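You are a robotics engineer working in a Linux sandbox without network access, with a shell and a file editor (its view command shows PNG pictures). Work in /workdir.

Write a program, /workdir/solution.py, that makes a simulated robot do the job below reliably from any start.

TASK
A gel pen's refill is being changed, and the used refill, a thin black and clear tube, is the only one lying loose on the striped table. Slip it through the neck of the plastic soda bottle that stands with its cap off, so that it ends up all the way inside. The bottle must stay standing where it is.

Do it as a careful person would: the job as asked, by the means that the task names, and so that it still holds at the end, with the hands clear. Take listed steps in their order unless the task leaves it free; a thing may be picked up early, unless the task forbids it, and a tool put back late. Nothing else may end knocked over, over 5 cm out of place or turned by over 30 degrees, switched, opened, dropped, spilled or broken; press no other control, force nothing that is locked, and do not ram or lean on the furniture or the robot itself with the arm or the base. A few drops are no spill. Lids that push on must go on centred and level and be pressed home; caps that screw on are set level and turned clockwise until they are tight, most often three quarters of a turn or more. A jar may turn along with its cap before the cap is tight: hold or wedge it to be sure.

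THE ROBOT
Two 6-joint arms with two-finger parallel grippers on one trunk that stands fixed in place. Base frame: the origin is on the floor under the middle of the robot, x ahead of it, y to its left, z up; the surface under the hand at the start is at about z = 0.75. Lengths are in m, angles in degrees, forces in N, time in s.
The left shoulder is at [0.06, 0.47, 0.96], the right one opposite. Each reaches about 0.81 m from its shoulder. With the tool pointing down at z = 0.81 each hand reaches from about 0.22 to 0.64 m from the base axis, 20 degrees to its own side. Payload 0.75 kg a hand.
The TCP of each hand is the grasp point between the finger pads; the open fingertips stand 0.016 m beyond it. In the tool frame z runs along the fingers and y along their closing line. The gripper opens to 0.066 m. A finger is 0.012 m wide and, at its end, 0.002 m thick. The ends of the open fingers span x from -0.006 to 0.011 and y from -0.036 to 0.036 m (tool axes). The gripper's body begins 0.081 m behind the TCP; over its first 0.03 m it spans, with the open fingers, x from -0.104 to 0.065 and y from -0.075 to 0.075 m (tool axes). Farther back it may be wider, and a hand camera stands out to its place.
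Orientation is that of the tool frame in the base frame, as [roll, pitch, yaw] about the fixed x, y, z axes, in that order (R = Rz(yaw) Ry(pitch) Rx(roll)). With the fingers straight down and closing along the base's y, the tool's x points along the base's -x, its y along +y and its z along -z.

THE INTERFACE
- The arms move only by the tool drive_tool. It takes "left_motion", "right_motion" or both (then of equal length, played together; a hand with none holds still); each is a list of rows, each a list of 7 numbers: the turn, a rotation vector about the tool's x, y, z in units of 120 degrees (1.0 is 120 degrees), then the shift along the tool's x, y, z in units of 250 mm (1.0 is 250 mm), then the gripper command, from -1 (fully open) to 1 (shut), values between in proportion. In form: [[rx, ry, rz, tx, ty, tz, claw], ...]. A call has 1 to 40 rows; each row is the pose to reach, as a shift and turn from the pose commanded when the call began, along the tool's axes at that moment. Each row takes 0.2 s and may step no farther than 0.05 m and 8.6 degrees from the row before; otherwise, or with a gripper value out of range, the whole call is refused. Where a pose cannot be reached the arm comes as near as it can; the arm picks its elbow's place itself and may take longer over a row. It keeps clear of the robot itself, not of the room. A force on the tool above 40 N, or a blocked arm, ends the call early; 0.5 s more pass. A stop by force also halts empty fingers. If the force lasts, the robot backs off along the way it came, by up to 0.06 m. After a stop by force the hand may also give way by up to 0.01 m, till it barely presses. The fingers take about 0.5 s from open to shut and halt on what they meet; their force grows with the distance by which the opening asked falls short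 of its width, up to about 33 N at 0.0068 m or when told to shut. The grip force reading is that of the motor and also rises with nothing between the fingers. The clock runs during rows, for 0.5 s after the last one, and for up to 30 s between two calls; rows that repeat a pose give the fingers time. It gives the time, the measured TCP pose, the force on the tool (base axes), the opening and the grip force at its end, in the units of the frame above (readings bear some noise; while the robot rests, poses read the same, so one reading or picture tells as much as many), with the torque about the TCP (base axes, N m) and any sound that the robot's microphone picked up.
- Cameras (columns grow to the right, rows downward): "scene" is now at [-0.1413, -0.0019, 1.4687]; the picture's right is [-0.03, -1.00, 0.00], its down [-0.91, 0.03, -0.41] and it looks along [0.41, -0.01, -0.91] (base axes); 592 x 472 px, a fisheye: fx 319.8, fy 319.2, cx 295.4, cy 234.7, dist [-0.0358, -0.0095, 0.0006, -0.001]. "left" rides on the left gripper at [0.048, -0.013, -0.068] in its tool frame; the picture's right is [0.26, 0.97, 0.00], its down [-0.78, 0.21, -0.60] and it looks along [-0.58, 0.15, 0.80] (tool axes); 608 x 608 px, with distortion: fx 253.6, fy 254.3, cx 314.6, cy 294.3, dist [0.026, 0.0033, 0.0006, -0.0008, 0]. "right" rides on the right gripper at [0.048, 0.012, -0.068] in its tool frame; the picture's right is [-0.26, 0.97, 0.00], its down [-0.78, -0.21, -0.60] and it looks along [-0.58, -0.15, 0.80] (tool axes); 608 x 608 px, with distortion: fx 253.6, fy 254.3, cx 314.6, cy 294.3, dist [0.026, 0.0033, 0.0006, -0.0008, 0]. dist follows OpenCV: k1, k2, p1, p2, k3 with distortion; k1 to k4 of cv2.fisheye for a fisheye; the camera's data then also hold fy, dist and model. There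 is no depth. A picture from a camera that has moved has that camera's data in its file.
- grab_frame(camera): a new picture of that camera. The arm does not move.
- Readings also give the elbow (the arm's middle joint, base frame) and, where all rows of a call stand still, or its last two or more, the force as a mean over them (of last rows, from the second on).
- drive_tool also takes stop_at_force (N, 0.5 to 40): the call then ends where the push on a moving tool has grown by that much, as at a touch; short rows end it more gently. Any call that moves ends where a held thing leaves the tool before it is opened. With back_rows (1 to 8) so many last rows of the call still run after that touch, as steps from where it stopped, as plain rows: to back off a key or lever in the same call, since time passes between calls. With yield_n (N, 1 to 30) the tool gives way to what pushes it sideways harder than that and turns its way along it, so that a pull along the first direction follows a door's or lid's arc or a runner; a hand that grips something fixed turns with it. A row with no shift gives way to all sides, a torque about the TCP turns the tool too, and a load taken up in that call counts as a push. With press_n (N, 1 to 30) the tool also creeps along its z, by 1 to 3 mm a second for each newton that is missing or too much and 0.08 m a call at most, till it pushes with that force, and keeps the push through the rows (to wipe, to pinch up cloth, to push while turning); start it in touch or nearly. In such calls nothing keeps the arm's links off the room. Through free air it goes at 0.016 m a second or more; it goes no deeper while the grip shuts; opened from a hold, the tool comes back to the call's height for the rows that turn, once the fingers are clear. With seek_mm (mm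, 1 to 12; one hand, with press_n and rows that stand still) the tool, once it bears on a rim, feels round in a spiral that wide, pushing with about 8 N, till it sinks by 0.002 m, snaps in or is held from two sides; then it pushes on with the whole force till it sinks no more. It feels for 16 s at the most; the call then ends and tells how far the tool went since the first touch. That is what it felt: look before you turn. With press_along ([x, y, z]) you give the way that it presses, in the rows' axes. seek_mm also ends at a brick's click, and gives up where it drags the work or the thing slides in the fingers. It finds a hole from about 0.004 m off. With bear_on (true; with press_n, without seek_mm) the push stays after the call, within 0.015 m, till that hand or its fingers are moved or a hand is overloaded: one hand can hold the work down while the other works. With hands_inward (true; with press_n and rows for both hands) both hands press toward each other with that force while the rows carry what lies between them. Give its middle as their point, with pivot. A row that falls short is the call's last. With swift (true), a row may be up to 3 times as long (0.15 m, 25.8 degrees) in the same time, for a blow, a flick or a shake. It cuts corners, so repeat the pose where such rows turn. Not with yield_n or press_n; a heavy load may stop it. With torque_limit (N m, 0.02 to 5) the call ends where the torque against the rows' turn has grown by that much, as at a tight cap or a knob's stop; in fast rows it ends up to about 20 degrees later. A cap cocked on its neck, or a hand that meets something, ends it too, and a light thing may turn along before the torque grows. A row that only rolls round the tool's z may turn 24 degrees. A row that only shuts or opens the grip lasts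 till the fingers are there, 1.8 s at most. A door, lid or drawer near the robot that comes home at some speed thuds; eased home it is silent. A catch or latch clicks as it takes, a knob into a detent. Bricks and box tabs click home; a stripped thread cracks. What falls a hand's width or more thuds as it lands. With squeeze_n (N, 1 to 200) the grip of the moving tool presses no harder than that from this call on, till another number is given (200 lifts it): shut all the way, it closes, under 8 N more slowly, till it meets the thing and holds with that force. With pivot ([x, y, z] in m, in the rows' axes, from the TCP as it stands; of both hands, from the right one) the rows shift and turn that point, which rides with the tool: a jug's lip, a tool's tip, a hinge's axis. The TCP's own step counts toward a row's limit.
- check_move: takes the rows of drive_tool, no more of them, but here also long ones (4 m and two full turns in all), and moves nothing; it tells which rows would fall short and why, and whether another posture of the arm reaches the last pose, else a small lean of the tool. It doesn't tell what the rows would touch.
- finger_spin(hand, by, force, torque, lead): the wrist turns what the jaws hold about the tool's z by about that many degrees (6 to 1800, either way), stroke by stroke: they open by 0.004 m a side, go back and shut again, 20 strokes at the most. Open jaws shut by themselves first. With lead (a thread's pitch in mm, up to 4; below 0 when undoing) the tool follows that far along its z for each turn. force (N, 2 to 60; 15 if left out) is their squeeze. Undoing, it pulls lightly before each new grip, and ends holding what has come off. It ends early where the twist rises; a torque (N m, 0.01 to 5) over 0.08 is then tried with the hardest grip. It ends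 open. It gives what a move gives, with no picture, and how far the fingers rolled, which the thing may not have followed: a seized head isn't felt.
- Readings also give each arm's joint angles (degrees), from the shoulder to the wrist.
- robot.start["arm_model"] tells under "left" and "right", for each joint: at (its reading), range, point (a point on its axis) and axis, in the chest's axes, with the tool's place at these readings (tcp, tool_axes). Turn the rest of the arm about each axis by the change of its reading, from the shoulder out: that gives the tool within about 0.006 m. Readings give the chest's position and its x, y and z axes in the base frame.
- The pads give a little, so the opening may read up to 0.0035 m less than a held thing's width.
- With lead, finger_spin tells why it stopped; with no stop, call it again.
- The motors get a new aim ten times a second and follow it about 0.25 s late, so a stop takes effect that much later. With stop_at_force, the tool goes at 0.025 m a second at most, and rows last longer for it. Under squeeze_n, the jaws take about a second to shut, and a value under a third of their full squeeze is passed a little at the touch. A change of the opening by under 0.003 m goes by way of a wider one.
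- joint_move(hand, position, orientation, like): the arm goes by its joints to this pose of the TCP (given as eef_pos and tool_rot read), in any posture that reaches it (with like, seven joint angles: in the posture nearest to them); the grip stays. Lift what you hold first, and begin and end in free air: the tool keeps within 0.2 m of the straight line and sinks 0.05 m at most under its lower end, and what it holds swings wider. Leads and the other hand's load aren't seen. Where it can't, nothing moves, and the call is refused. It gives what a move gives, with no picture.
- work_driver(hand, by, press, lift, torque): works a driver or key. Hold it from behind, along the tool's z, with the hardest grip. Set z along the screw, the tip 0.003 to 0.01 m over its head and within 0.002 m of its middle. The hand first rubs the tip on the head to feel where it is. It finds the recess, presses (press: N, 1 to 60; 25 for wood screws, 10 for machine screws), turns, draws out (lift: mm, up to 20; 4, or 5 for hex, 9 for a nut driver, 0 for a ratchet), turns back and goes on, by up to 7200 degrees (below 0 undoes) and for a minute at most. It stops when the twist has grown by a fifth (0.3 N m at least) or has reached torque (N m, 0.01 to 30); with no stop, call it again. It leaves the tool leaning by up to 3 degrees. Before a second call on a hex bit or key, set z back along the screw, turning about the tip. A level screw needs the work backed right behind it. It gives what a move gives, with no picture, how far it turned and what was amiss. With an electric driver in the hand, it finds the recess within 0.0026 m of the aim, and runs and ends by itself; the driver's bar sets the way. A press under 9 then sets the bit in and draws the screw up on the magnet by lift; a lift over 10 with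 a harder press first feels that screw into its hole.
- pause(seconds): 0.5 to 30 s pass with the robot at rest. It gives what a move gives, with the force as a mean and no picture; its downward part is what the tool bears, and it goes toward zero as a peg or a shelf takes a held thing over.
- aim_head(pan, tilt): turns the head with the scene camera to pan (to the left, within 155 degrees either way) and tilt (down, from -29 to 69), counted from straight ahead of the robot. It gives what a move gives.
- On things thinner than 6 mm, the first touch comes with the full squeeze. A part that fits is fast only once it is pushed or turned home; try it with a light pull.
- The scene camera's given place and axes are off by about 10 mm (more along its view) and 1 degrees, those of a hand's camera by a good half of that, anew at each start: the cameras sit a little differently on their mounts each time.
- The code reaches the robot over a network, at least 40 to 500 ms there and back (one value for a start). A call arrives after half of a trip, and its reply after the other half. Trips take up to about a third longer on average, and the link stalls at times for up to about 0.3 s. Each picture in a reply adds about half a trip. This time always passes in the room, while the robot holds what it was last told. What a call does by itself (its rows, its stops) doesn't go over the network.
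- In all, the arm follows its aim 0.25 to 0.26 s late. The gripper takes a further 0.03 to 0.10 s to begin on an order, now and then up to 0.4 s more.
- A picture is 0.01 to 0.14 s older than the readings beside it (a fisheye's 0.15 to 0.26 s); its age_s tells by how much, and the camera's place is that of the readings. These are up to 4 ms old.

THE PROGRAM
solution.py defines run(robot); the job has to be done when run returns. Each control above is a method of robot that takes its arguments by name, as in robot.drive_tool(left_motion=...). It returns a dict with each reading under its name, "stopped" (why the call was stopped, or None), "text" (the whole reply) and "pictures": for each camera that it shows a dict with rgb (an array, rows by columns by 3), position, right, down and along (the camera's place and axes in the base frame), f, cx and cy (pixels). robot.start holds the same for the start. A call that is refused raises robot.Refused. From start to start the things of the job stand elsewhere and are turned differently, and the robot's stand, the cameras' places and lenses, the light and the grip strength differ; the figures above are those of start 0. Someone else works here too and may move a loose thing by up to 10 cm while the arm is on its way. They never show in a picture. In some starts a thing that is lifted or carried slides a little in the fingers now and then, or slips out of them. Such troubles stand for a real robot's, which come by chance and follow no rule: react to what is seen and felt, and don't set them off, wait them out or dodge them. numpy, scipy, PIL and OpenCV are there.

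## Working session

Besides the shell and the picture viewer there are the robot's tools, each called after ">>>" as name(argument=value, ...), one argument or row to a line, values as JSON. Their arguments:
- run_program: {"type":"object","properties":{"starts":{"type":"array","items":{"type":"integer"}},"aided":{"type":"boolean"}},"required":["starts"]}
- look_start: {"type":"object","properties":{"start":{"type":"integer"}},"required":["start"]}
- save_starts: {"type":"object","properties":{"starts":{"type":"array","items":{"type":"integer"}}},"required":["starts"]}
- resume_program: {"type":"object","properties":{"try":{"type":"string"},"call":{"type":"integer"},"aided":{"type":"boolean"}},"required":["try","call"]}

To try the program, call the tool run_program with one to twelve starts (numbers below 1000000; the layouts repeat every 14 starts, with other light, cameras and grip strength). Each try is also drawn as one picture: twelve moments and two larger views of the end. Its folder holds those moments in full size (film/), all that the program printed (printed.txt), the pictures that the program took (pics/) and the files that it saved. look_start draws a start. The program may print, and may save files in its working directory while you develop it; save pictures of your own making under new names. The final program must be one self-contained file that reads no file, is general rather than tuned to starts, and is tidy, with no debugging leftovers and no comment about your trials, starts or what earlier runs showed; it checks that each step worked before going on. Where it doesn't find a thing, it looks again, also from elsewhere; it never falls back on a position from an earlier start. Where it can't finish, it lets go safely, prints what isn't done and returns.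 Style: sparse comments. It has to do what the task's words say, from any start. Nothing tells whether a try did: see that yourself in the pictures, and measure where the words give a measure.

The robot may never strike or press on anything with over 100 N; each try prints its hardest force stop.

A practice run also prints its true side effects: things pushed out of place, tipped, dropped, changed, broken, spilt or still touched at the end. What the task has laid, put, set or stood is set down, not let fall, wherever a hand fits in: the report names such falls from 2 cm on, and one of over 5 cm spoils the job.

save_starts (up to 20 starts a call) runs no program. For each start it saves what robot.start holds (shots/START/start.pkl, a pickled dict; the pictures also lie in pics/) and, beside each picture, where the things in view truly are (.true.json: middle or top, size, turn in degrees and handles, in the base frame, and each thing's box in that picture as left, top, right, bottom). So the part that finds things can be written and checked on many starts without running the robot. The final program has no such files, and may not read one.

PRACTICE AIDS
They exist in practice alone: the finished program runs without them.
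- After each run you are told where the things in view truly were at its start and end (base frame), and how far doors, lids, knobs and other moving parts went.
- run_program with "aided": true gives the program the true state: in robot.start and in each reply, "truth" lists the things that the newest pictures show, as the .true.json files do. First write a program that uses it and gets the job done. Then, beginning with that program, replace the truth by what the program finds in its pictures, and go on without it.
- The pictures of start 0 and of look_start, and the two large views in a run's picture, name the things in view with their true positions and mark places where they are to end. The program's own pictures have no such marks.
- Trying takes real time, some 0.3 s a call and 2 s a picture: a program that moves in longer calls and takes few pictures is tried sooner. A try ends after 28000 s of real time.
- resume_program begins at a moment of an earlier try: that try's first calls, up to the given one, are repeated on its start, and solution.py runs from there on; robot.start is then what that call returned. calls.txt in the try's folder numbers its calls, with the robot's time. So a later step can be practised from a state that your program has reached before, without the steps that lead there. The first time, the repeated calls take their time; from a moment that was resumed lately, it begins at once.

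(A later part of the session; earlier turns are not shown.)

```bash
cd /workdir && cat build.sh && wc -l src/* && cat src/p0_head.py src/p2_arms.py
```

```text
#!/bin/bash
cd /workdir
if [ "$1" = final ]; then cat src/p[0-3]*.py | grep -v '# dbg$' > solution.py
else cat src/p[0-3]*.py dev/debug.py $2 > solution.py; fi
cat src/p[0-3]*.py dev/debug.py > dev/lib.py
python -c "import ast;ast.parse(open('/workdir/solution.py').read())"; wc -l solution.py
  103 src/p0_head.py
  287 src/p1_vision.py
  225 src/p2_arms.py
  384 src/p3_job.py
  999 total
"""Slip the loose gel-pen refill through the neck of the open soda bottle.

One hand pinches the refill near an end and stands it over the bottle; the camera
of the other hand watches from two sides. The clear neck hardly shows, so the
bottle's axis is taken from the dregs in its feet and its label's borders.
"""
from collections import namedtuple
from itertools import combinations, product

import cv2
import numpy as np
from scipy.ndimage import map_coordinates, maximum_filter
from scipy.optimize import least_squares, minimize
from scipy.spatial.distance import cdist
from scipy.spatial.transform import Rotation

AHEAD, LEFT, UP = np.eye(3)
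TABLE = 0.75
AREA_MIDDLE, AREA_EXTENT = np.array([0.44, 0.0, TABLE]), (0.25, 0.42)

REFILL_RADIUS = 0.0025
NIB, BLACK, TAIL = 0.017, 0.075, 0.036

BOTTLE_HEIGHT, BOTTLE_RADIUS, MOUTH_RADIUS = 0.23, 0.03, 0.0108
FEET, FEET_RADIUS, FEET_HEIGHT = 5, 0.017, 0.003
DASHES, DASH_HEIGHTS = 25, (0.114, 0.153)

OPEN, AJAR = 0.066, 0.022
FINGER_END, FINGER_CORNER = 0.016, 0.010
PINCH = np.array([0.003, 0.0, FINGER_END - REFILL_RADIUS])
CAMERA = np.array([0.048, 0.0, -0.068])
# Spheres (x, y, z, radius) round a hand with its fingers open, in tool axes.
HAND = np.array([(x, side * y, z, radius) for side in (-1, 1) for x, y, z, radius in [
    (0.002, 0.033, 0.004, 0.012), (0.0, 0.04, -0.02, 0.02), (0.0, 0.045, -0.055, 0.032),
    (0.0, 0.04, -0.1, 0.04), (0.05, 0.012, -0.085, 0.03), (-0.07, 0.0, -0.11, 0.042),
    (0.0, 0.0, -0.15, 0.042)]])

PARKED = np.array([0.0, -19.0, 89.0, 0.0, 110.0, 0.0])
WAITING = np.array([50.0, 15.0, 65.0, 0.0, 85.0, 0.0])
SWING_RANGE, LEAST_BEND, EASY_BEND = (-1.0, 95.0), 18.0, 32.0
# Half the angle by which a joint's aim can reverse before friction lets it follow.
PLAY = np.array([0.08, 0.55, 0.35, 0.0, 0.2, 0.0])


class Setback(Exception):
    """A step did not work."""


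# Geometry

def unit(v):
    v = np.asarray(v, float)
    return v / np.linalg.norm(v, axis=-1, keepdims=True)


def level(v):
    return v * [1, 1, 0]


def turn(axis, degrees):
    x, y, z = axis
    k = np.array([[0, -z, y], [z, 0, -x], [-y, x, 0]])
    a = np.radians(degrees)
    return np.eye(3) + np.sin(a) * k + (1 - np.cos(a)) * k @ k


def angle_about(axis, a, b):
    a, b = a - axis * (a @ axis), b - axis * (b @ axis)
    return np.degrees(np.arctan2(axis @ np.cross(a, b), a @ b))


def angle_between(a, b):
    return np.degrees(np.arccos(np.clip(unit(a) @ unit(b), -1, 1)))


def wrap(degrees):
    return (degrees + 180.0) % 360.0 - 180.0


def bearing(v):
    return np.degrees(np.arctan2(v[1], v[0]))


def tool_axes(x, z):
    return np.column_stack([x, np.cross(z, x), z])


def apart(pose, other):
    return np.linalg.norm(other[0] - pose[0]), np.degrees(Rotation.from_matrix(pose[1].T @ other[1]).magnitude())


def ring(radius, height, angles):
    return np.column_stack([radius * np.cos(angles), radius * np.sin(angles), np.full(len(angles), height)])


def rod(start, end, radius, count=7):
    return np.column_stack([np.linspace(start, end, count), np.full(count, radius)])


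def distance(spheres, others):
    return (cdist(spheres[:, :3], others[:, :3]) - spheres[:, 3:] - others[:, 3]).min()



# The robot

class Rig:
    """The robot with its latest readings."""

    def __init__(self, robot):
        self.robot, self.readings = robot, robot.start
        self.arms = [Arm(self, side) for side in ("left", "right")]

    def other(self, arm):
        return self.arms[arm is self.arms[0]]

    def move(self, arm, control, **arguments):
        """After a move that ends early, the poses commanded are known only roughly."""
        try:
            self.readings = getattr(self.robot, control)(**arguments)
            trouble = self.readings["stopped"]
            if not trouble and ("out of reach" in self.readings["text"] or not arm.near_aim):
                trouble = f"the {arm.side} arm fell short"
        except self.robot.Refused as refusal:
            trouble = f"{control} was refused: {refusal}"
        if trouble:
            for each in self.arms:
                each.aim, each.adrift = each.joints, True
            raise Setback(trouble)

    def look(self, camera):
        return View(self.robot.grab_frame(camera=camera)["pictures"][camera])


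class Arm:
    """One arm: its kinematics, its readings and the joint angles that it is aimed at."""

    def __init__(self, rig, side):
        self.rig, self.side = rig, side
        model = rig.readings["arm_model"][side]
        chest, axes = np.array(rig.readings["chest position"]), np.array(rig.readings["chest axes"])
        self.used = np.linalg.norm(model["axis"], axis=1) > 0.5
        self.at, self.range = np.array(model["at"])[self.used], np.array(model["range"])[self.used]
        self.range = self.range + [4, -4]
        self.range[0], self.range[2, 0] = SWING_RANGE, LEAST_BEND
        self.points = chest + np.array(model["point"])[self.used] @ axes
        self.axes = unit(np.array(model["axis"])[self.used] @ axes)
        self.tcp = chest + np.array(model["tcp"]) @ axes
        self.tool = Rotation.from_matrix((np.array(model["tool_axes"]) @ axes).T).as_matrix()
        self.shoulder = self.points[1]
        self.aim, self.slack, self.opening = self.joints, np.zeros(6), OPEN
        self.load, self.adrift = None, False

    def read(self, name):
        return np.array(self.rig.readings[f"{self.side}_{name}"], float)

    @property
    def joints(self):
        return self.read("joint angles")[self.used]

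    @property
    def pose(self):
        return self.read("eef_pos"), Rotation.from_euler("xyz", self.read("tool_rot"), degrees=True).as_matrix()

    @property
    def holds(self):
        return self.opening == 0 and 0.0012 < self.read("finger_gap") < 0.0075

    @property
    def near_aim(self):
        shift, angle = apart(self.pose, self.forward(self.aim))
        return shift < 0.075 and angle < 10

    def chain(self, joints):
        """The tool's place and axes, and a point on each joint's axis."""
        axes, shift, points = np.eye(3), np.zeros(3), []
        for axis, point, angle in zip(self.axes, self.points, joints - self.at):
            points.append(axes @ point + shift)
            turned = turn(axis, angle)
            axes, shift = axes @ turned, shift + axes @ (point - turned @ point)
        return axes @ self.tcp + shift, axes @ self.tool, points

    def forward(self, joints):
        return self.chain(joints)[:2]

    def inverse(self, position, axes):
        """The joint angles for this pose, elbow up and wrist unflipped, or None."""
        a = self.axes
        upper, fore = self.points[2] - self.shoulder, self.points[4] - self.points[2]
        reach = position - axes @ self.tool.T @ (self.tcp - self.points[4]) - self.shoulder
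        cosine = (reach @ reach - upper @ upper - fore @ fore) / (2 * np.linalg.norm(upper) * np.linalg.norm(fore))
        if not -0.85 < cosine < 1:
            return None
        swing = angle_about(a[0], upper + fore, reach)
        bend = np.degrees(np.arccos(cosine)) - angle_about(a[2], upper, fore)
        lift = angle_about(a[1], upper + turn(a[2], bend) @ fore, turn(a[0], -swing) @ reach)
        wrist = (turn(a[0], swing) @ turn(a[1], lift) @ turn(a[2], bend)).T @ axes @ self.tool.T
        options = []
        for sign in (1, -1):
            pitch = sign * angle_between(wrist @ a[5], a[3]) - angle_about(a[4], a[3], a[5])
            twist = angle_about(a[3], turn(a[4], pitch) @ a[5], wrist @ a[5])
            roll = angle_about(a[5], a[4], (turn(a[3], twist) @ turn(a[4], pitch)).T @ wrist @ a[4])
            options.append(wrap(self.at + [swing, lift, bend, twist, pitch, roll]))
        joints = min(options, key=lambda option: abs(option[3]))
        return joints if np.all(joints == np.clip(joints, *self.range.T)) else None

    def spheres(self, joints):
        position, axes, points = self.chain(joints)
        parts = [np.column_stack([position + HAND[:, :3] @ axes.T, HAND[:, 3]]), rod(points[2], points[4], 0.045)]
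        if self.load:
            parts.append(rod(position + axes @ PINCH, position + axes @ self.load.tip, REFILL_RADIUS))
        return np.vstack(parts)

    def path(self, route):
        """Joint angles from the aim through these postures, one for each row."""
        path = [self.aim]
        for goal in route:
            poses = [self.forward(joints) for joints in np.linspace(path[-1], goal, 11)]
            shift, angle = np.max([apart(a, b) for a, b in zip(poses, poses[1:])], 0)
            rows = 10 * max(shift / 0.04, angle / 7.5) * (1.5 if self.load else 1)
            path += list(np.linspace(path[-1], goal, int(rows) + 2)[1:])
        return path[1:]

    def follow(self, path):
        claw = 1 - 2 * self.opening / OPEN
        for first in range(0, len(path), 40):
            origin, frame = self.forward(self.aim)
            rows = []
            for joints in path[first:first + 40]:
                position, axes = self.forward(joints)
                spin = Rotation.from_matrix(frame.T @ axes).as_rotvec(degrees=True)
                rows.append(np.hstack([spin / 120, (position - origin) @ frame / 0.25, claw]).tolist())
                self.aim, self.slack = joints, np.clip(self.slack + joints - self.aim, -PLAY, PLAY)
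            self.rig.move(self, "drive_tool", **{self.side + "_motion": rows})

    def reset_aim(self, joints):
        """Command a nearby posture outright, so that the aim is known again."""
        position, axes = self.forward(joints)
        like = np.zeros(len(self.used))
        like[self.used] = self.aim = joints
        self.adrift = False
        self.rig.move(self, "joint_move", hand=self.side, position=position.tolist(), like=like.tolist(),
                      orientation=Rotation.from_matrix(axes).as_euler("xyz", degrees=True).tolist())

    def grip(self, opening):
        self.opening = opening
        self.follow([self.aim] * 4)

    def nudge(self, change, rows=1):
        """Turn the joints by these angles, taking up their play."""
        wanted = np.abs(change) > 0.07
        goal = self.aim + wanted * (change + np.sign(change) * PLAY - self.slack)
        self.follow(self.path(np.linspace(self.aim, goal, rows + 1)[1:]))

    def rise(self, height):
        """Go straight up or down; the tool leans only where the arm falls short."""
        origin, frame = self.forward(self.aim)

        def residual(joints, goal, start):
            position, axes = self.forward(joints)
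            lean = Rotation.from_matrix(frame.T @ axes).as_rotvec(degrees=True)
            return np.hstack([1000 * (position - goal), lean, 0.01 * (joints - start)])

        route = [np.clip(self.aim, *self.range.T)]
        for step in np.linspace(0, height, int(abs(height) / 0.015) + 2)[1:]:
            route.append(least_squares(residual, route[-1], bounds=self.range.T, args=(origin + UP * step, route[-1])).x)
        self.follow(self.path(route[1:]))

    def touch_down(self):
        """Lower the fingertips till they rest lightly on the table."""
        def lag():
            return self.pose[0][2] - self.forward(self.aim)[0][2]

        free_lag, free_force = lag(), self.read("force")[2]
        for _ in range(40):
            height = self.pose[0][2] - FINGER_END - TABLE
            if height < -0.02:
                break
            self.rise(-0.003 if height < 0.02 else -0.008)
            sunk, push = height - (self.pose[0][2] - FINGER_END - TABLE), self.read("force")[2] - free_force
            note("down", height * 1000, sunk * 1000, (lag() - free_lag) * 1000, push)  # dbg
            if push > 25 or (height < 0.016 and push > 5 and lag() - free_lag > 0.0025):
                self.rise(lag() - free_lag)
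                return
            if sunk > 0.0024 or height >= 0.016:
                free_lag, free_force = lag(), free_force + push / 2
        raise Setback("the table was not felt")

    def look(self):
        """A picture from this hand, with the camera's place checked against the fingertips."""
        view = self.rig.look(self.side)
        position, axes = self.pose
        offset, contrast = fingertip_offset(view, position, axes, self.read("finger_gap"))
        note("tips", offset * 1000, contrast)  # dbg
        if contrast > 0.15:
            view.place -= axes @ offset
        return view


class Load:
    """The refill in the fingers, in tool axes, as the sightings of it tell."""

    def __init__(self, grasp):
        self.grasp, self.sightings = grasp, {}
        self.along = turn(LEFT, -grasp.lean) @ AHEAD
        self.end = PINCH + self.along * (grasp.grip + BLACK)

    @property
    def tip(self):
        return self.end + self.along * self.grasp.lead

    def sighted(self, station, camera, start, end):
        """Each sighting gives a plane through the refill and, if all its black part shows, one through its end."""
        ray = unit(end - camera)
        normal = unit(np.cross(ray, start - camera))
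        trust = 0.15 / (1 + ((np.linalg.norm(end - start) - BLACK) / 0.006) ** 2)
        self.sightings[station] = (camera, normal, trust * np.cross(normal, ray))
        planes = [(n, place) for place, *normals in self.sightings.values() for n in normals]
        planes += [(0.03 * n, self.end) for n in np.eye(3)]
        self.end = np.linalg.lstsq([n for n, _ in planes], [n @ place for n, place in planes], rcond=None)[0]
        normals = np.array([n for _, n, _ in self.sightings.values()])
        self.along = unit(np.linalg.solve(normals.T @ normals + 0.01 * np.eye(3), self.along))

    def miss(self, position, axes, mouth):
        """Where the refill's line passes the mouth (x, y), and its tip's height over it."""
        tip, along = position + axes @ self.tip - mouth, axes @ self.along
        return tip - level(along) * tip[2] / min(along[2], -0.5)
```

```bash
cd /workdir && cat src/p3_job.py; cat dev/inject.py
```

```text
# The job

# The fingers pinch `grip` before the black part, and the tip stands out `lead` beyond it.
# The hand tilts by `lean` degrees along the refill and by `cant` across it.
Grasp = namedtuple("Grasp", "arm grip lead lean cant", defaults=(0, 0))
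BY_TAIL, BY_NIB = (0.011, NIB), (-0.008, TAIL)
# Heights of the refill's tip over the bottle's rim.
CARRIED, HOVER, POISED, ENTERED, DEEP = 0.075, 0.05, 0.022, -0.015, -0.068
# For each attempt, the two sides to watch from, in degrees round from the holding arm.
VIEW_ANGLES = [(80, 145), (92, 135), (70, 125), (100, 155)] * 3
# Places that both arms reach, for passing the refill on.
SHARED_PLACES = [Bar(1.0, start, start + BLACK * along) for along in (-LEFT, LEFT, AHEAD)
                 for start in np.array([(x, 0.0, TABLE + REFILL_RADIUS) for x in (0.3, 0.34, 0.27)])]


class Job:
    def __init__(self, robot):
        self.rig = Rig(robot)
        self.holder = self.rig.arms[0]
        self.bottle, self.bottle_seen = None, False
        self.last_lay = None
        self.view_angles = VIEW_ANGLES[0]

    @property
    def watcher(self):
        return self.rig.other(self.holder)

    @property
    def mouth(self):
        return self.bottle + UP * BOTTLE_HEIGHT

    def from_bottle(self, spheres):
        if self.bottle is None:
            return np.inf
        return distance(spheres, rod(self.bottle, self.mouth, BOTTLE_RADIUS, 10))

    def travel(self, arm, goal):
        """Go to a posture by a way that is clear of the table, the bottle and the other arm."""
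        other = self.rig.other(arm)
        in_the_way = other.spheres(other.joints)

        def clearance(joints):
            spheres = arm.spheres(joints)
            return [self.from_bottle(spheres), distance(spheres, in_the_way), min(spheres[:, 2] - spheres[:, 3]) - TABLE]

        needed = np.minimum(np.clip(clearance(goal), 0.008, 0.045), clearance(arm.aim)) - 0.008
        here, there = (np.hstack([joints[0], PARKED[1:]]) for joints in (arm.aim, goal))
        for detour in ([], [there], [here], [here, there], [here, PARKED, there]):
            path = arm.path([*detour, goal])
            if all(np.all(clearance(joints) >= needed) for joints in path):
                note("travel", arm.side, goal, len(detour), len(path), np.array(clearance(goal)) * 1000)  # dbg
                arm.follow(path + path[-1:] * 2)
                return
        raise Setback(f"the {arm.side} arm has no free way")

    def draw_back(self):
        """Lift the holder straight off the table or the bottle."""
        arm = self.holder
        if not arm.holds:
            arm.load = None
        height = arm.forward(arm.aim)[0][2] - TABLE
        clear = BOTTLE_HEIGHT + 0.18 if height > BOTTLE_HEIGHT else 0.11
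        if clear - height > 0.01:
            arm.rise(clear - height)

    def rest(self, arm):
        posture, arm.opening = (WAITING, 0) if arm.load else (PARKED, OPEN)
        if np.abs(arm.aim - posture).max() > 3:
            try:
                self.travel(arm, posture)
            except Setback:
                if not arm.adrift or arm.pose[0][2] < TABLE + BOTTLE_HEIGHT + 0.09:
                    raise
        if arm.adrift:
            arm.reset_aim(posture)

    def park(self):
        self.draw_back()
        self.rest(self.watcher)
        self.rest(self.holder)

    def overviews(self):
        """Pictures of the table, each from another place."""
        for pan, tilt in ((0, 48), (20, 58), (-20, 58)):
            self.park()
            self.rig.robot.aim_head(pan=pan, tilt=tilt)
            yield self.rig.look("scene")
        for arm, swing in product(self.rig.arms, (55, 30)):
            if not arm.load:
                self.park()
                self.travel(arm, np.array([swing, 0.0, 80.0, 0.0, 60.0, 0.0]))
                yield arm.look()

    # Finding the bottle

    def stations(self):
        """Two postures from which the watcher sees the bottle, well apart and clear of the holder."""
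        holder, watcher = self.holder, self.watcher
        load = holder.load or Load(Grasp(holder, *BY_TAIL))
        taken = np.vstack([holder.spheres(self.upright(holder, load, self.mouth, h)) for h in (HOVER, DEEP)])
        heading, way = bearing(self.bottle - holder.shoulder), np.sign(holder.shoulder[1])
        found = []
        for angle in range(70, 166, 5):
            ahead = turn(UP, heading + way * angle) @ AHEAD
            across = np.cross(UP, ahead)
            for span, slope, pitch in ((0.25, 30, 62), (0.25, 38, 66), (0.28, 26, 50), (0.33, 22, 38), (0.4, 18, 30)):
                axes = turn(across, pitch) @ tool_axes(-UP, ahead)
                joints = watcher.inverse(self.mouth - span * turn(across, slope) @ ahead - axes @ CAMERA, axes)
                if joints is not None and distance(watcher.spheres(joints), taken) > 0.04:
                    found.append((angle, span, joints))
                    break
        pairs = [(a, b) for a, b in combinations(found, 2) if b[0] - a[0] >= 25]
        first, second = self.view_angles
        best = min(pairs, default=(), key=lambda p: abs(p[1][0] - p[0][0] - second + first) + 0.3 * abs(p[0][0] - first)
                   + 100 * (p[0][1] + p[1][1]))
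        note("stations", [b[:2] for b in best])  # dbg
        return [joints for _, _, joints in best]

    def watch(self, station):
        """The watcher's view from a station, set so that the bottle stands where it is taken to be."""
        if np.abs(self.watcher.aim - station).max() > 0.01:
            self.travel(self.watcher, station)
        view = self.rig.look(self.watcher.side)
        fit = find_bottle(view, self.bottle, 0.14)
        if fit is None:
            return None
        from_foot = (view.place - fit.foot) @ fit.axes
        foot = level(view.place - from_foot) + UP * TABLE
        note("bottle", fit.score, foot * 1000, np.degrees(fit.axes[:2, 2]))  # dbg
        if np.linalg.norm(foot - self.bottle) > 0.035 or not self.bottle_seen:
            self.bottle, self.bottle_seen = foot, True
        view.place, view.axes = self.bottle + from_foot, fit.axes.T @ view.axes
        return view

    def watch_again(self, station):
        before, view = self.bottle, self.watch(station)
        self.bottle_seen = view is not None
        if view is None or self.bottle is not before:
            raise Setback("the bottle is not seen where it was")
        return view

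    def locate_bottle(self):
        for view in self.overviews():
            for score, foot in find_feet(view, AREA_MIDDLE, AREA_EXTENT, 2):
                note("feet", score, foot * 1000)  # dbg
                if score > 0.05:
                    self.bottle = foot
                    if any(self.watch(station) for station in self.stations()):
                        return
        raise Setback("the bottle was not found")

    # Picking the refill up

    def upright(self, arm, load, mouth, height, now=False):
        """The posture that stands the refill's tip this high over a point; with now, the aim that does."""
        if now:
            start = arm.aim
            (origin, frame), (position, axes) = arm.forward(start), arm.pose
            shift, turned = (position - origin) @ frame, frame.T @ axes
        else:
            swing = angle_about(arm.axes[0], arm.forward(PARKED)[0] - arm.shoulder, mouth - arm.shoulder)
            start, shift, turned = np.array([swing, 25.0, 70.0, 0.0, 0.0, 0.0]), np.zeros(3), np.eye(3)
        free = [0, 1, 2, 4, 5]

        def residual(angles):
            place, tool = arm.forward(np.insert(angles, 3, start[3]))
            miss = load.miss(place + tool @ shift, tool @ turned, mouth) - UP * height
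            stretch = max(EASY_BEND - angles[2], 0)
            return np.hstack([miss * [1000, 1000, 500], 10 * (tool @ turned @ load.along + UP), 0.15 * stretch])

        bounds = arm.range[free].T
        return np.insert(least_squares(residual, np.clip(start[free], *bounds), bounds=bounds).x, 3, start[3])

    def reaches_bottle(self, grasp):
        arm, load = grasp.arm, Load(grasp)
        position, axes = arm.forward(self.upright(arm, load, self.mouth, POISED))
        return angle_between(axes @ load.along, -UP) < 11

    def over_refill(self, grasp, bar, height):
        """The posture with the fingers this high over their place on the lying refill, or None."""
        along = unit(bar.end - bar.start)
        axes = turn(along, grasp.cant) @ turn(np.cross(along, UP), grasp.lean) @ tool_axes(along, -UP)
        joints = grasp.arm.inverse(bar.start - along * grasp.grip + UP * height - axes @ PINCH, axes)
        if joints is not None and self.from_bottle(grasp.arm.spheres(joints)) > 0.012:
            return joints
        return None

    def approach(self, grasp, bar):
        """The postures for a look at the whole refill, for a close look, and at the table."""
        looking = grasp._replace(lean=max(grasp.lean, 18))
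        postures = [self.over_refill(looking, bar, 0.11), self.over_refill(grasp, bar, 0.035), self.over_refill(grasp, bar, 0)]
        return None if any(joints is None for joints in postures) else postures

    def choose_grasp(self, bar):
        serves = {arm: self.reaches_bottle(Grasp(arm, *BY_TAIL)) for arm in self.rig.arms}

        def cost(grasp):
            return (abs(grasp.lean) + 1.5 * abs(grasp.cant) + 8 * (grasp.lead == TAIL)
                    + 5 * (grasp.arm is not self.holder) + 30 * (not serves[grasp.arm]))

        options = product(self.rig.arms, (BY_TAIL, BY_NIB), (0, 12, -12, 24, -24, 36), (0, 10, -10, 20, -20))
        for grasp in sorted((Grasp(arm, *ends, lean, cant) for arm, ends, lean, cant in options), key=cost):
            turned = bar if grasp.lead == NIB else Bar(bar.score, bar.end, bar.start)
            if self.approach(grasp, turned):
                return grasp, turned
        return None

    def inspect(self, bar):
        """Look at a likely refill from above; gives the grasp and the refill as seen there, or None."""
        for last_look in (False, False, True):
            choice = self.choose_grasp(bar)
            if choice is None:
                return None
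            grasp, expected = choice
            note("grasp", grasp.arm.side, grasp[1:], expected.start * 1000, expected.end * 1000)  # dbg
            self.holder = grasp.arm
            self.rest(self.watcher)
            self.travel(self.holder, self.approach(grasp, expected)[0])
            seen = find_lying_refills(self.holder.look(), (bar.start + bar.end) / 2, (0.14, 0.14), 0.6)
            if not seen:
                return None
            bar = seen[0]
            note("seen", bar.score, bar.start * 1000, bar.end * 1000)  # dbg
            turned = same_way(bar, expected)
            if np.linalg.norm(turned.start - expected.start) < 0.04 and self.approach(grasp, turned):
                if last_look or (turned is bar) == (grasp.lead == NIB):
                    return grasp, turned
        return None

    def fetch(self):
        for view in self.overviews():
            for bar in find_lying_refills(view, AREA_MIDDLE, AREA_EXTENT, 0.5)[:2]:
                note("candidate", bar.score, bar.start * 1000, bar.end * 1000)  # dbg
                found = self.inspect(bar)
                if found:
                    self.pick(*found)
                    return
        raise Setback("no refill was found within reach")

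    def pick(self, grasp, bar):
        arm = grasp.arm
        self.travel(arm, self.approach(grasp, bar)[1])
        bar = find_near_end(arm.look(), bar)
        postures = bar and self.approach(grasp, bar)
        if not postures:
            raise Setback("the refill is no longer under the hand")
        note("near", bar.score, bar.start * 1000, bar.end * 1000)  # dbg
        arm.opening, self.last_lay = AJAR, bar
        self.lower(arm, postures[2])
        if grasp.cant:
            arm.grip(AJAR / 2)
            arm.rise(-AJAR / 2 * np.radians(abs(grasp.cant)))
        arm.grip(0)
        note("gripped", arm.read("finger_gap") * 1000, arm.pose[0] * 1000, arm.forward(postures[2])[0] * 1000)  # dbg
        if not arm.holds:
            raise Setback("the fingers missed the refill")
        arm.load = Load(grasp._replace(cant=0))
        self.park()
        if not arm.holds:
            raise Setback("the refill slipped out of the fingers")

    def lower(self, arm, joints):
        """Set the fingertips on the table at this posture, from just above it."""
        position, axes = arm.forward(joints)
        for height in (0.028, 0.022):
            above = arm.inverse(position + UP * height, axes)
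            arm.follow(arm.path([arm.aim + above - arm.joints]))
            note("above", (arm.pose[0] - position) * 1000, arm.read("force"))  # dbg
        arm.touch_down()

    def lay_down(self, bars):
        arm = self.holder
        postures = next(filter(None, (self.approach(arm.load.grasp, bar) for bar in bars)), None)
        if postures is None:
            raise Setback("there is no free place for the refill")
        self.travel(arm, postures[0])
        self.travel(arm, postures[1])
        self.lower(arm, postures[2])
        arm.load = None
        arm.grip(AJAR)
        self.park()

    # Slipping it in

    def bring(self, height):
        """Stand the refill over the mouth with its tip at this height, by the readings."""
        arm = self.holder
        for _ in range(12):
            if not arm.holds:
                raise Setback("the refill slipped out of the fingers")
            miss = arm.load.miss(*arm.pose, self.mouth)
            aside = np.linalg.norm(level(miss))
            aim = self.upright(arm, arm.load, self.mouth, max(height, miss[2] - 0.018 * (aside < 0.005)), now=True)
            note("bring", miss * 1000, angle_between(arm.pose[1] @ arm.load.along, -UP), aim - arm.aim, arm.joints)  # dbg
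            if aside < 0.0015 and abs(miss[2] - height) < 0.007 and np.abs(aim - arm.aim).max() < 2:
                break
            arm.nudge(aim - arm.aim, rows=3)

    def sight(self, stations, index):
        """Measure the held refill against the bottle from one station."""
        arm, view = self.holder, self.watch_again(stations[index])
        position, axes = arm.pose
        bar = find_held_refill(view, position + axes @ arm.load.end, axes @ arm.load.along)
        if bar is None:
            raise Setback("the held refill was not seen")
        arm.load.sighted(index, *((point - position) @ axes for point in (view.place, bar.start, bar.end)))
        note("sight", index, bar.score, np.linalg.norm(bar.end - bar.start) * 1000, arm.load.end * 1000, arm.load.along, arm.load.miss(position, axes, self.mouth) * 1000, truth_miss())  # dbg

    def check(self, stations):
        """How far the refill's line is from the mouth's middle, seen from both stations."""
        for index in sorted((0, 1), key=lambda i: np.abs(stations[i] - self.watcher.aim).max()):
            self.sight(stations, index)
        return np.linalg.norm(level(self.holder.load.miss(*self.holder.pose, self.mouth)))

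    def insert(self):
        arm, stations = self.holder, self.stations()
        if not stations:
            raise Setback("the bottle cannot be watched from two sides")
        arm.load = Load(arm.load.grasp)
        self.travel(arm, self.upright(arm, arm.load, self.mouth, CARRIED))
        self.bring(HOVER)
        self.check(stations)
        for _ in range(4):
            self.bring(POISED)
            if self.check(stations) < 0.004:
                break
        else:
            raise Setback("the refill did not come into line with the neck")
        for depth in (ENTERED, DEEP):
            self.bring(depth)
            if self.check(stations) > MOUTH_RADIUS - REFILL_RADIUS:
                raise Setback("the refill is not in the neck")
        if arm.load.miss(*arm.pose, self.mouth)[2] > DEEP / 2:
            raise Setback("the refill did not go down into the neck")
        arm.load = None
        arm.grip(AJAR)

    def refill_is_inside(self):
        stations = sorted(self.stations(), key=lambda joints: np.abs(joints - self.watcher.aim).max())
        return bool(stations) and all(shows_refill_inside(self.watch_again(s), self.bottle) for s in stations)

    def attempt(self):
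        """One go at what is still to do."""
        self.park()
        if not self.bottle_seen:
            self.locate_bottle()
        if not self.holder.load:
            if self.last_lay and self.refill_is_inside():
                return
            self.fetch()
        if not self.reaches_bottle(self.holder.load.grasp):
            self.lay_down(SHARED_PLACES)
            self.fetch()
        self.insert()
        self.draw_back()
        if not self.refill_is_inside():
            raise Setback("the refill was let go but is not seen in the bottle")

    def finish(self):
        self.park()
        if self.holder.load:
            self.lay_down([self.last_lay, *SHARED_PLACES])


def succeeds(step):
    try:
        step()
    except Setback as setback:
        print(f"Setback: {setback}.")
        return False
    return True


def run(robot):
    job, done = Job(robot), False
    for angles in VIEW_ANGLES:
        job.view_angles = angles
        done = succeeds(job.attempt)
        if done:
            break
    if not any(succeeds(job.finish) for _ in range(3)):
        print("Not done: the hands could not be emptied and parked.")
    print("The refill is in the bottle." if done else "Not done: the refill was not seen inside the bottle.")

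_inner = _run
def _run(robot):
    mode = {461: 'drop', 463: 'relay', 372: 'shift', 425: 'giveup', 481: 'drop2', 457: 'relay', 311: 'drop2', 506: 'drop'}[round(_TRUTH['soda bottle']['centre'][0] * 1000)]
    del VIEW_ANGLES[5:]
    print('mode', mode); state = {}
    def once(k):
        first = k not in state; state[k] = 1; return first
    insert, bring, reaches, inspect = Job.insert, Job.bring, Job.reaches_bottle, Job.inspect
    def drop(arm):
        arm.grip(0.012); arm.grip(0)
    if mode == 'drop':
        def f(s):
            if once(1): s.rest(s.holder); drop(s.holder); raise Setback('injected drop')
            insert(s)
        Job.insert = f
    if mode == 'drop2':
        def f(s, h):
            if once(1):
                a = s.holder; a.follow(a.path([s.upright(a, a.load, s.mouth + LEFT * 0.06, HOVER)])); drop(a)
            bring(s, h)
        Job.bring = f
    if mode == 'relay':
        Job.reaches_bottle = lambda s, g: g.arm.side == 'right' and reaches(s, g)
    if mode == 'shift':
        def f(s):
            if once(1): s.bottle = s.bottle + [0.07, -0.07, 0]
            insert(s)
        def g(s, bar):
            d = np.array([-0.07, 0.07, 0]) * once(2)
            return inspect(s, Bar(bar.score, bar.start + d, bar.end + d))
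        Job.insert, Job.inspect = f, g
    if mode == 'giveup':
        del VIEW_ANGLES[2:]
        def f(s, h):
            bring(s, h)
            if h == DEEP: raise Setback('injected failure')
        Job.bring = f
    if mode == 'shift':
        def f(s, h):
            if h == POISED and once(3):
                a = s.holder; a.rig.move(a, 'drive_tool', left_motion=[[0, 0, 0, -0.05 * k, 0, 0.1 * k, 1] for k in range(1, 12)])
            bring(s, h)
        Job.bring = f
    _inner(robot)
```

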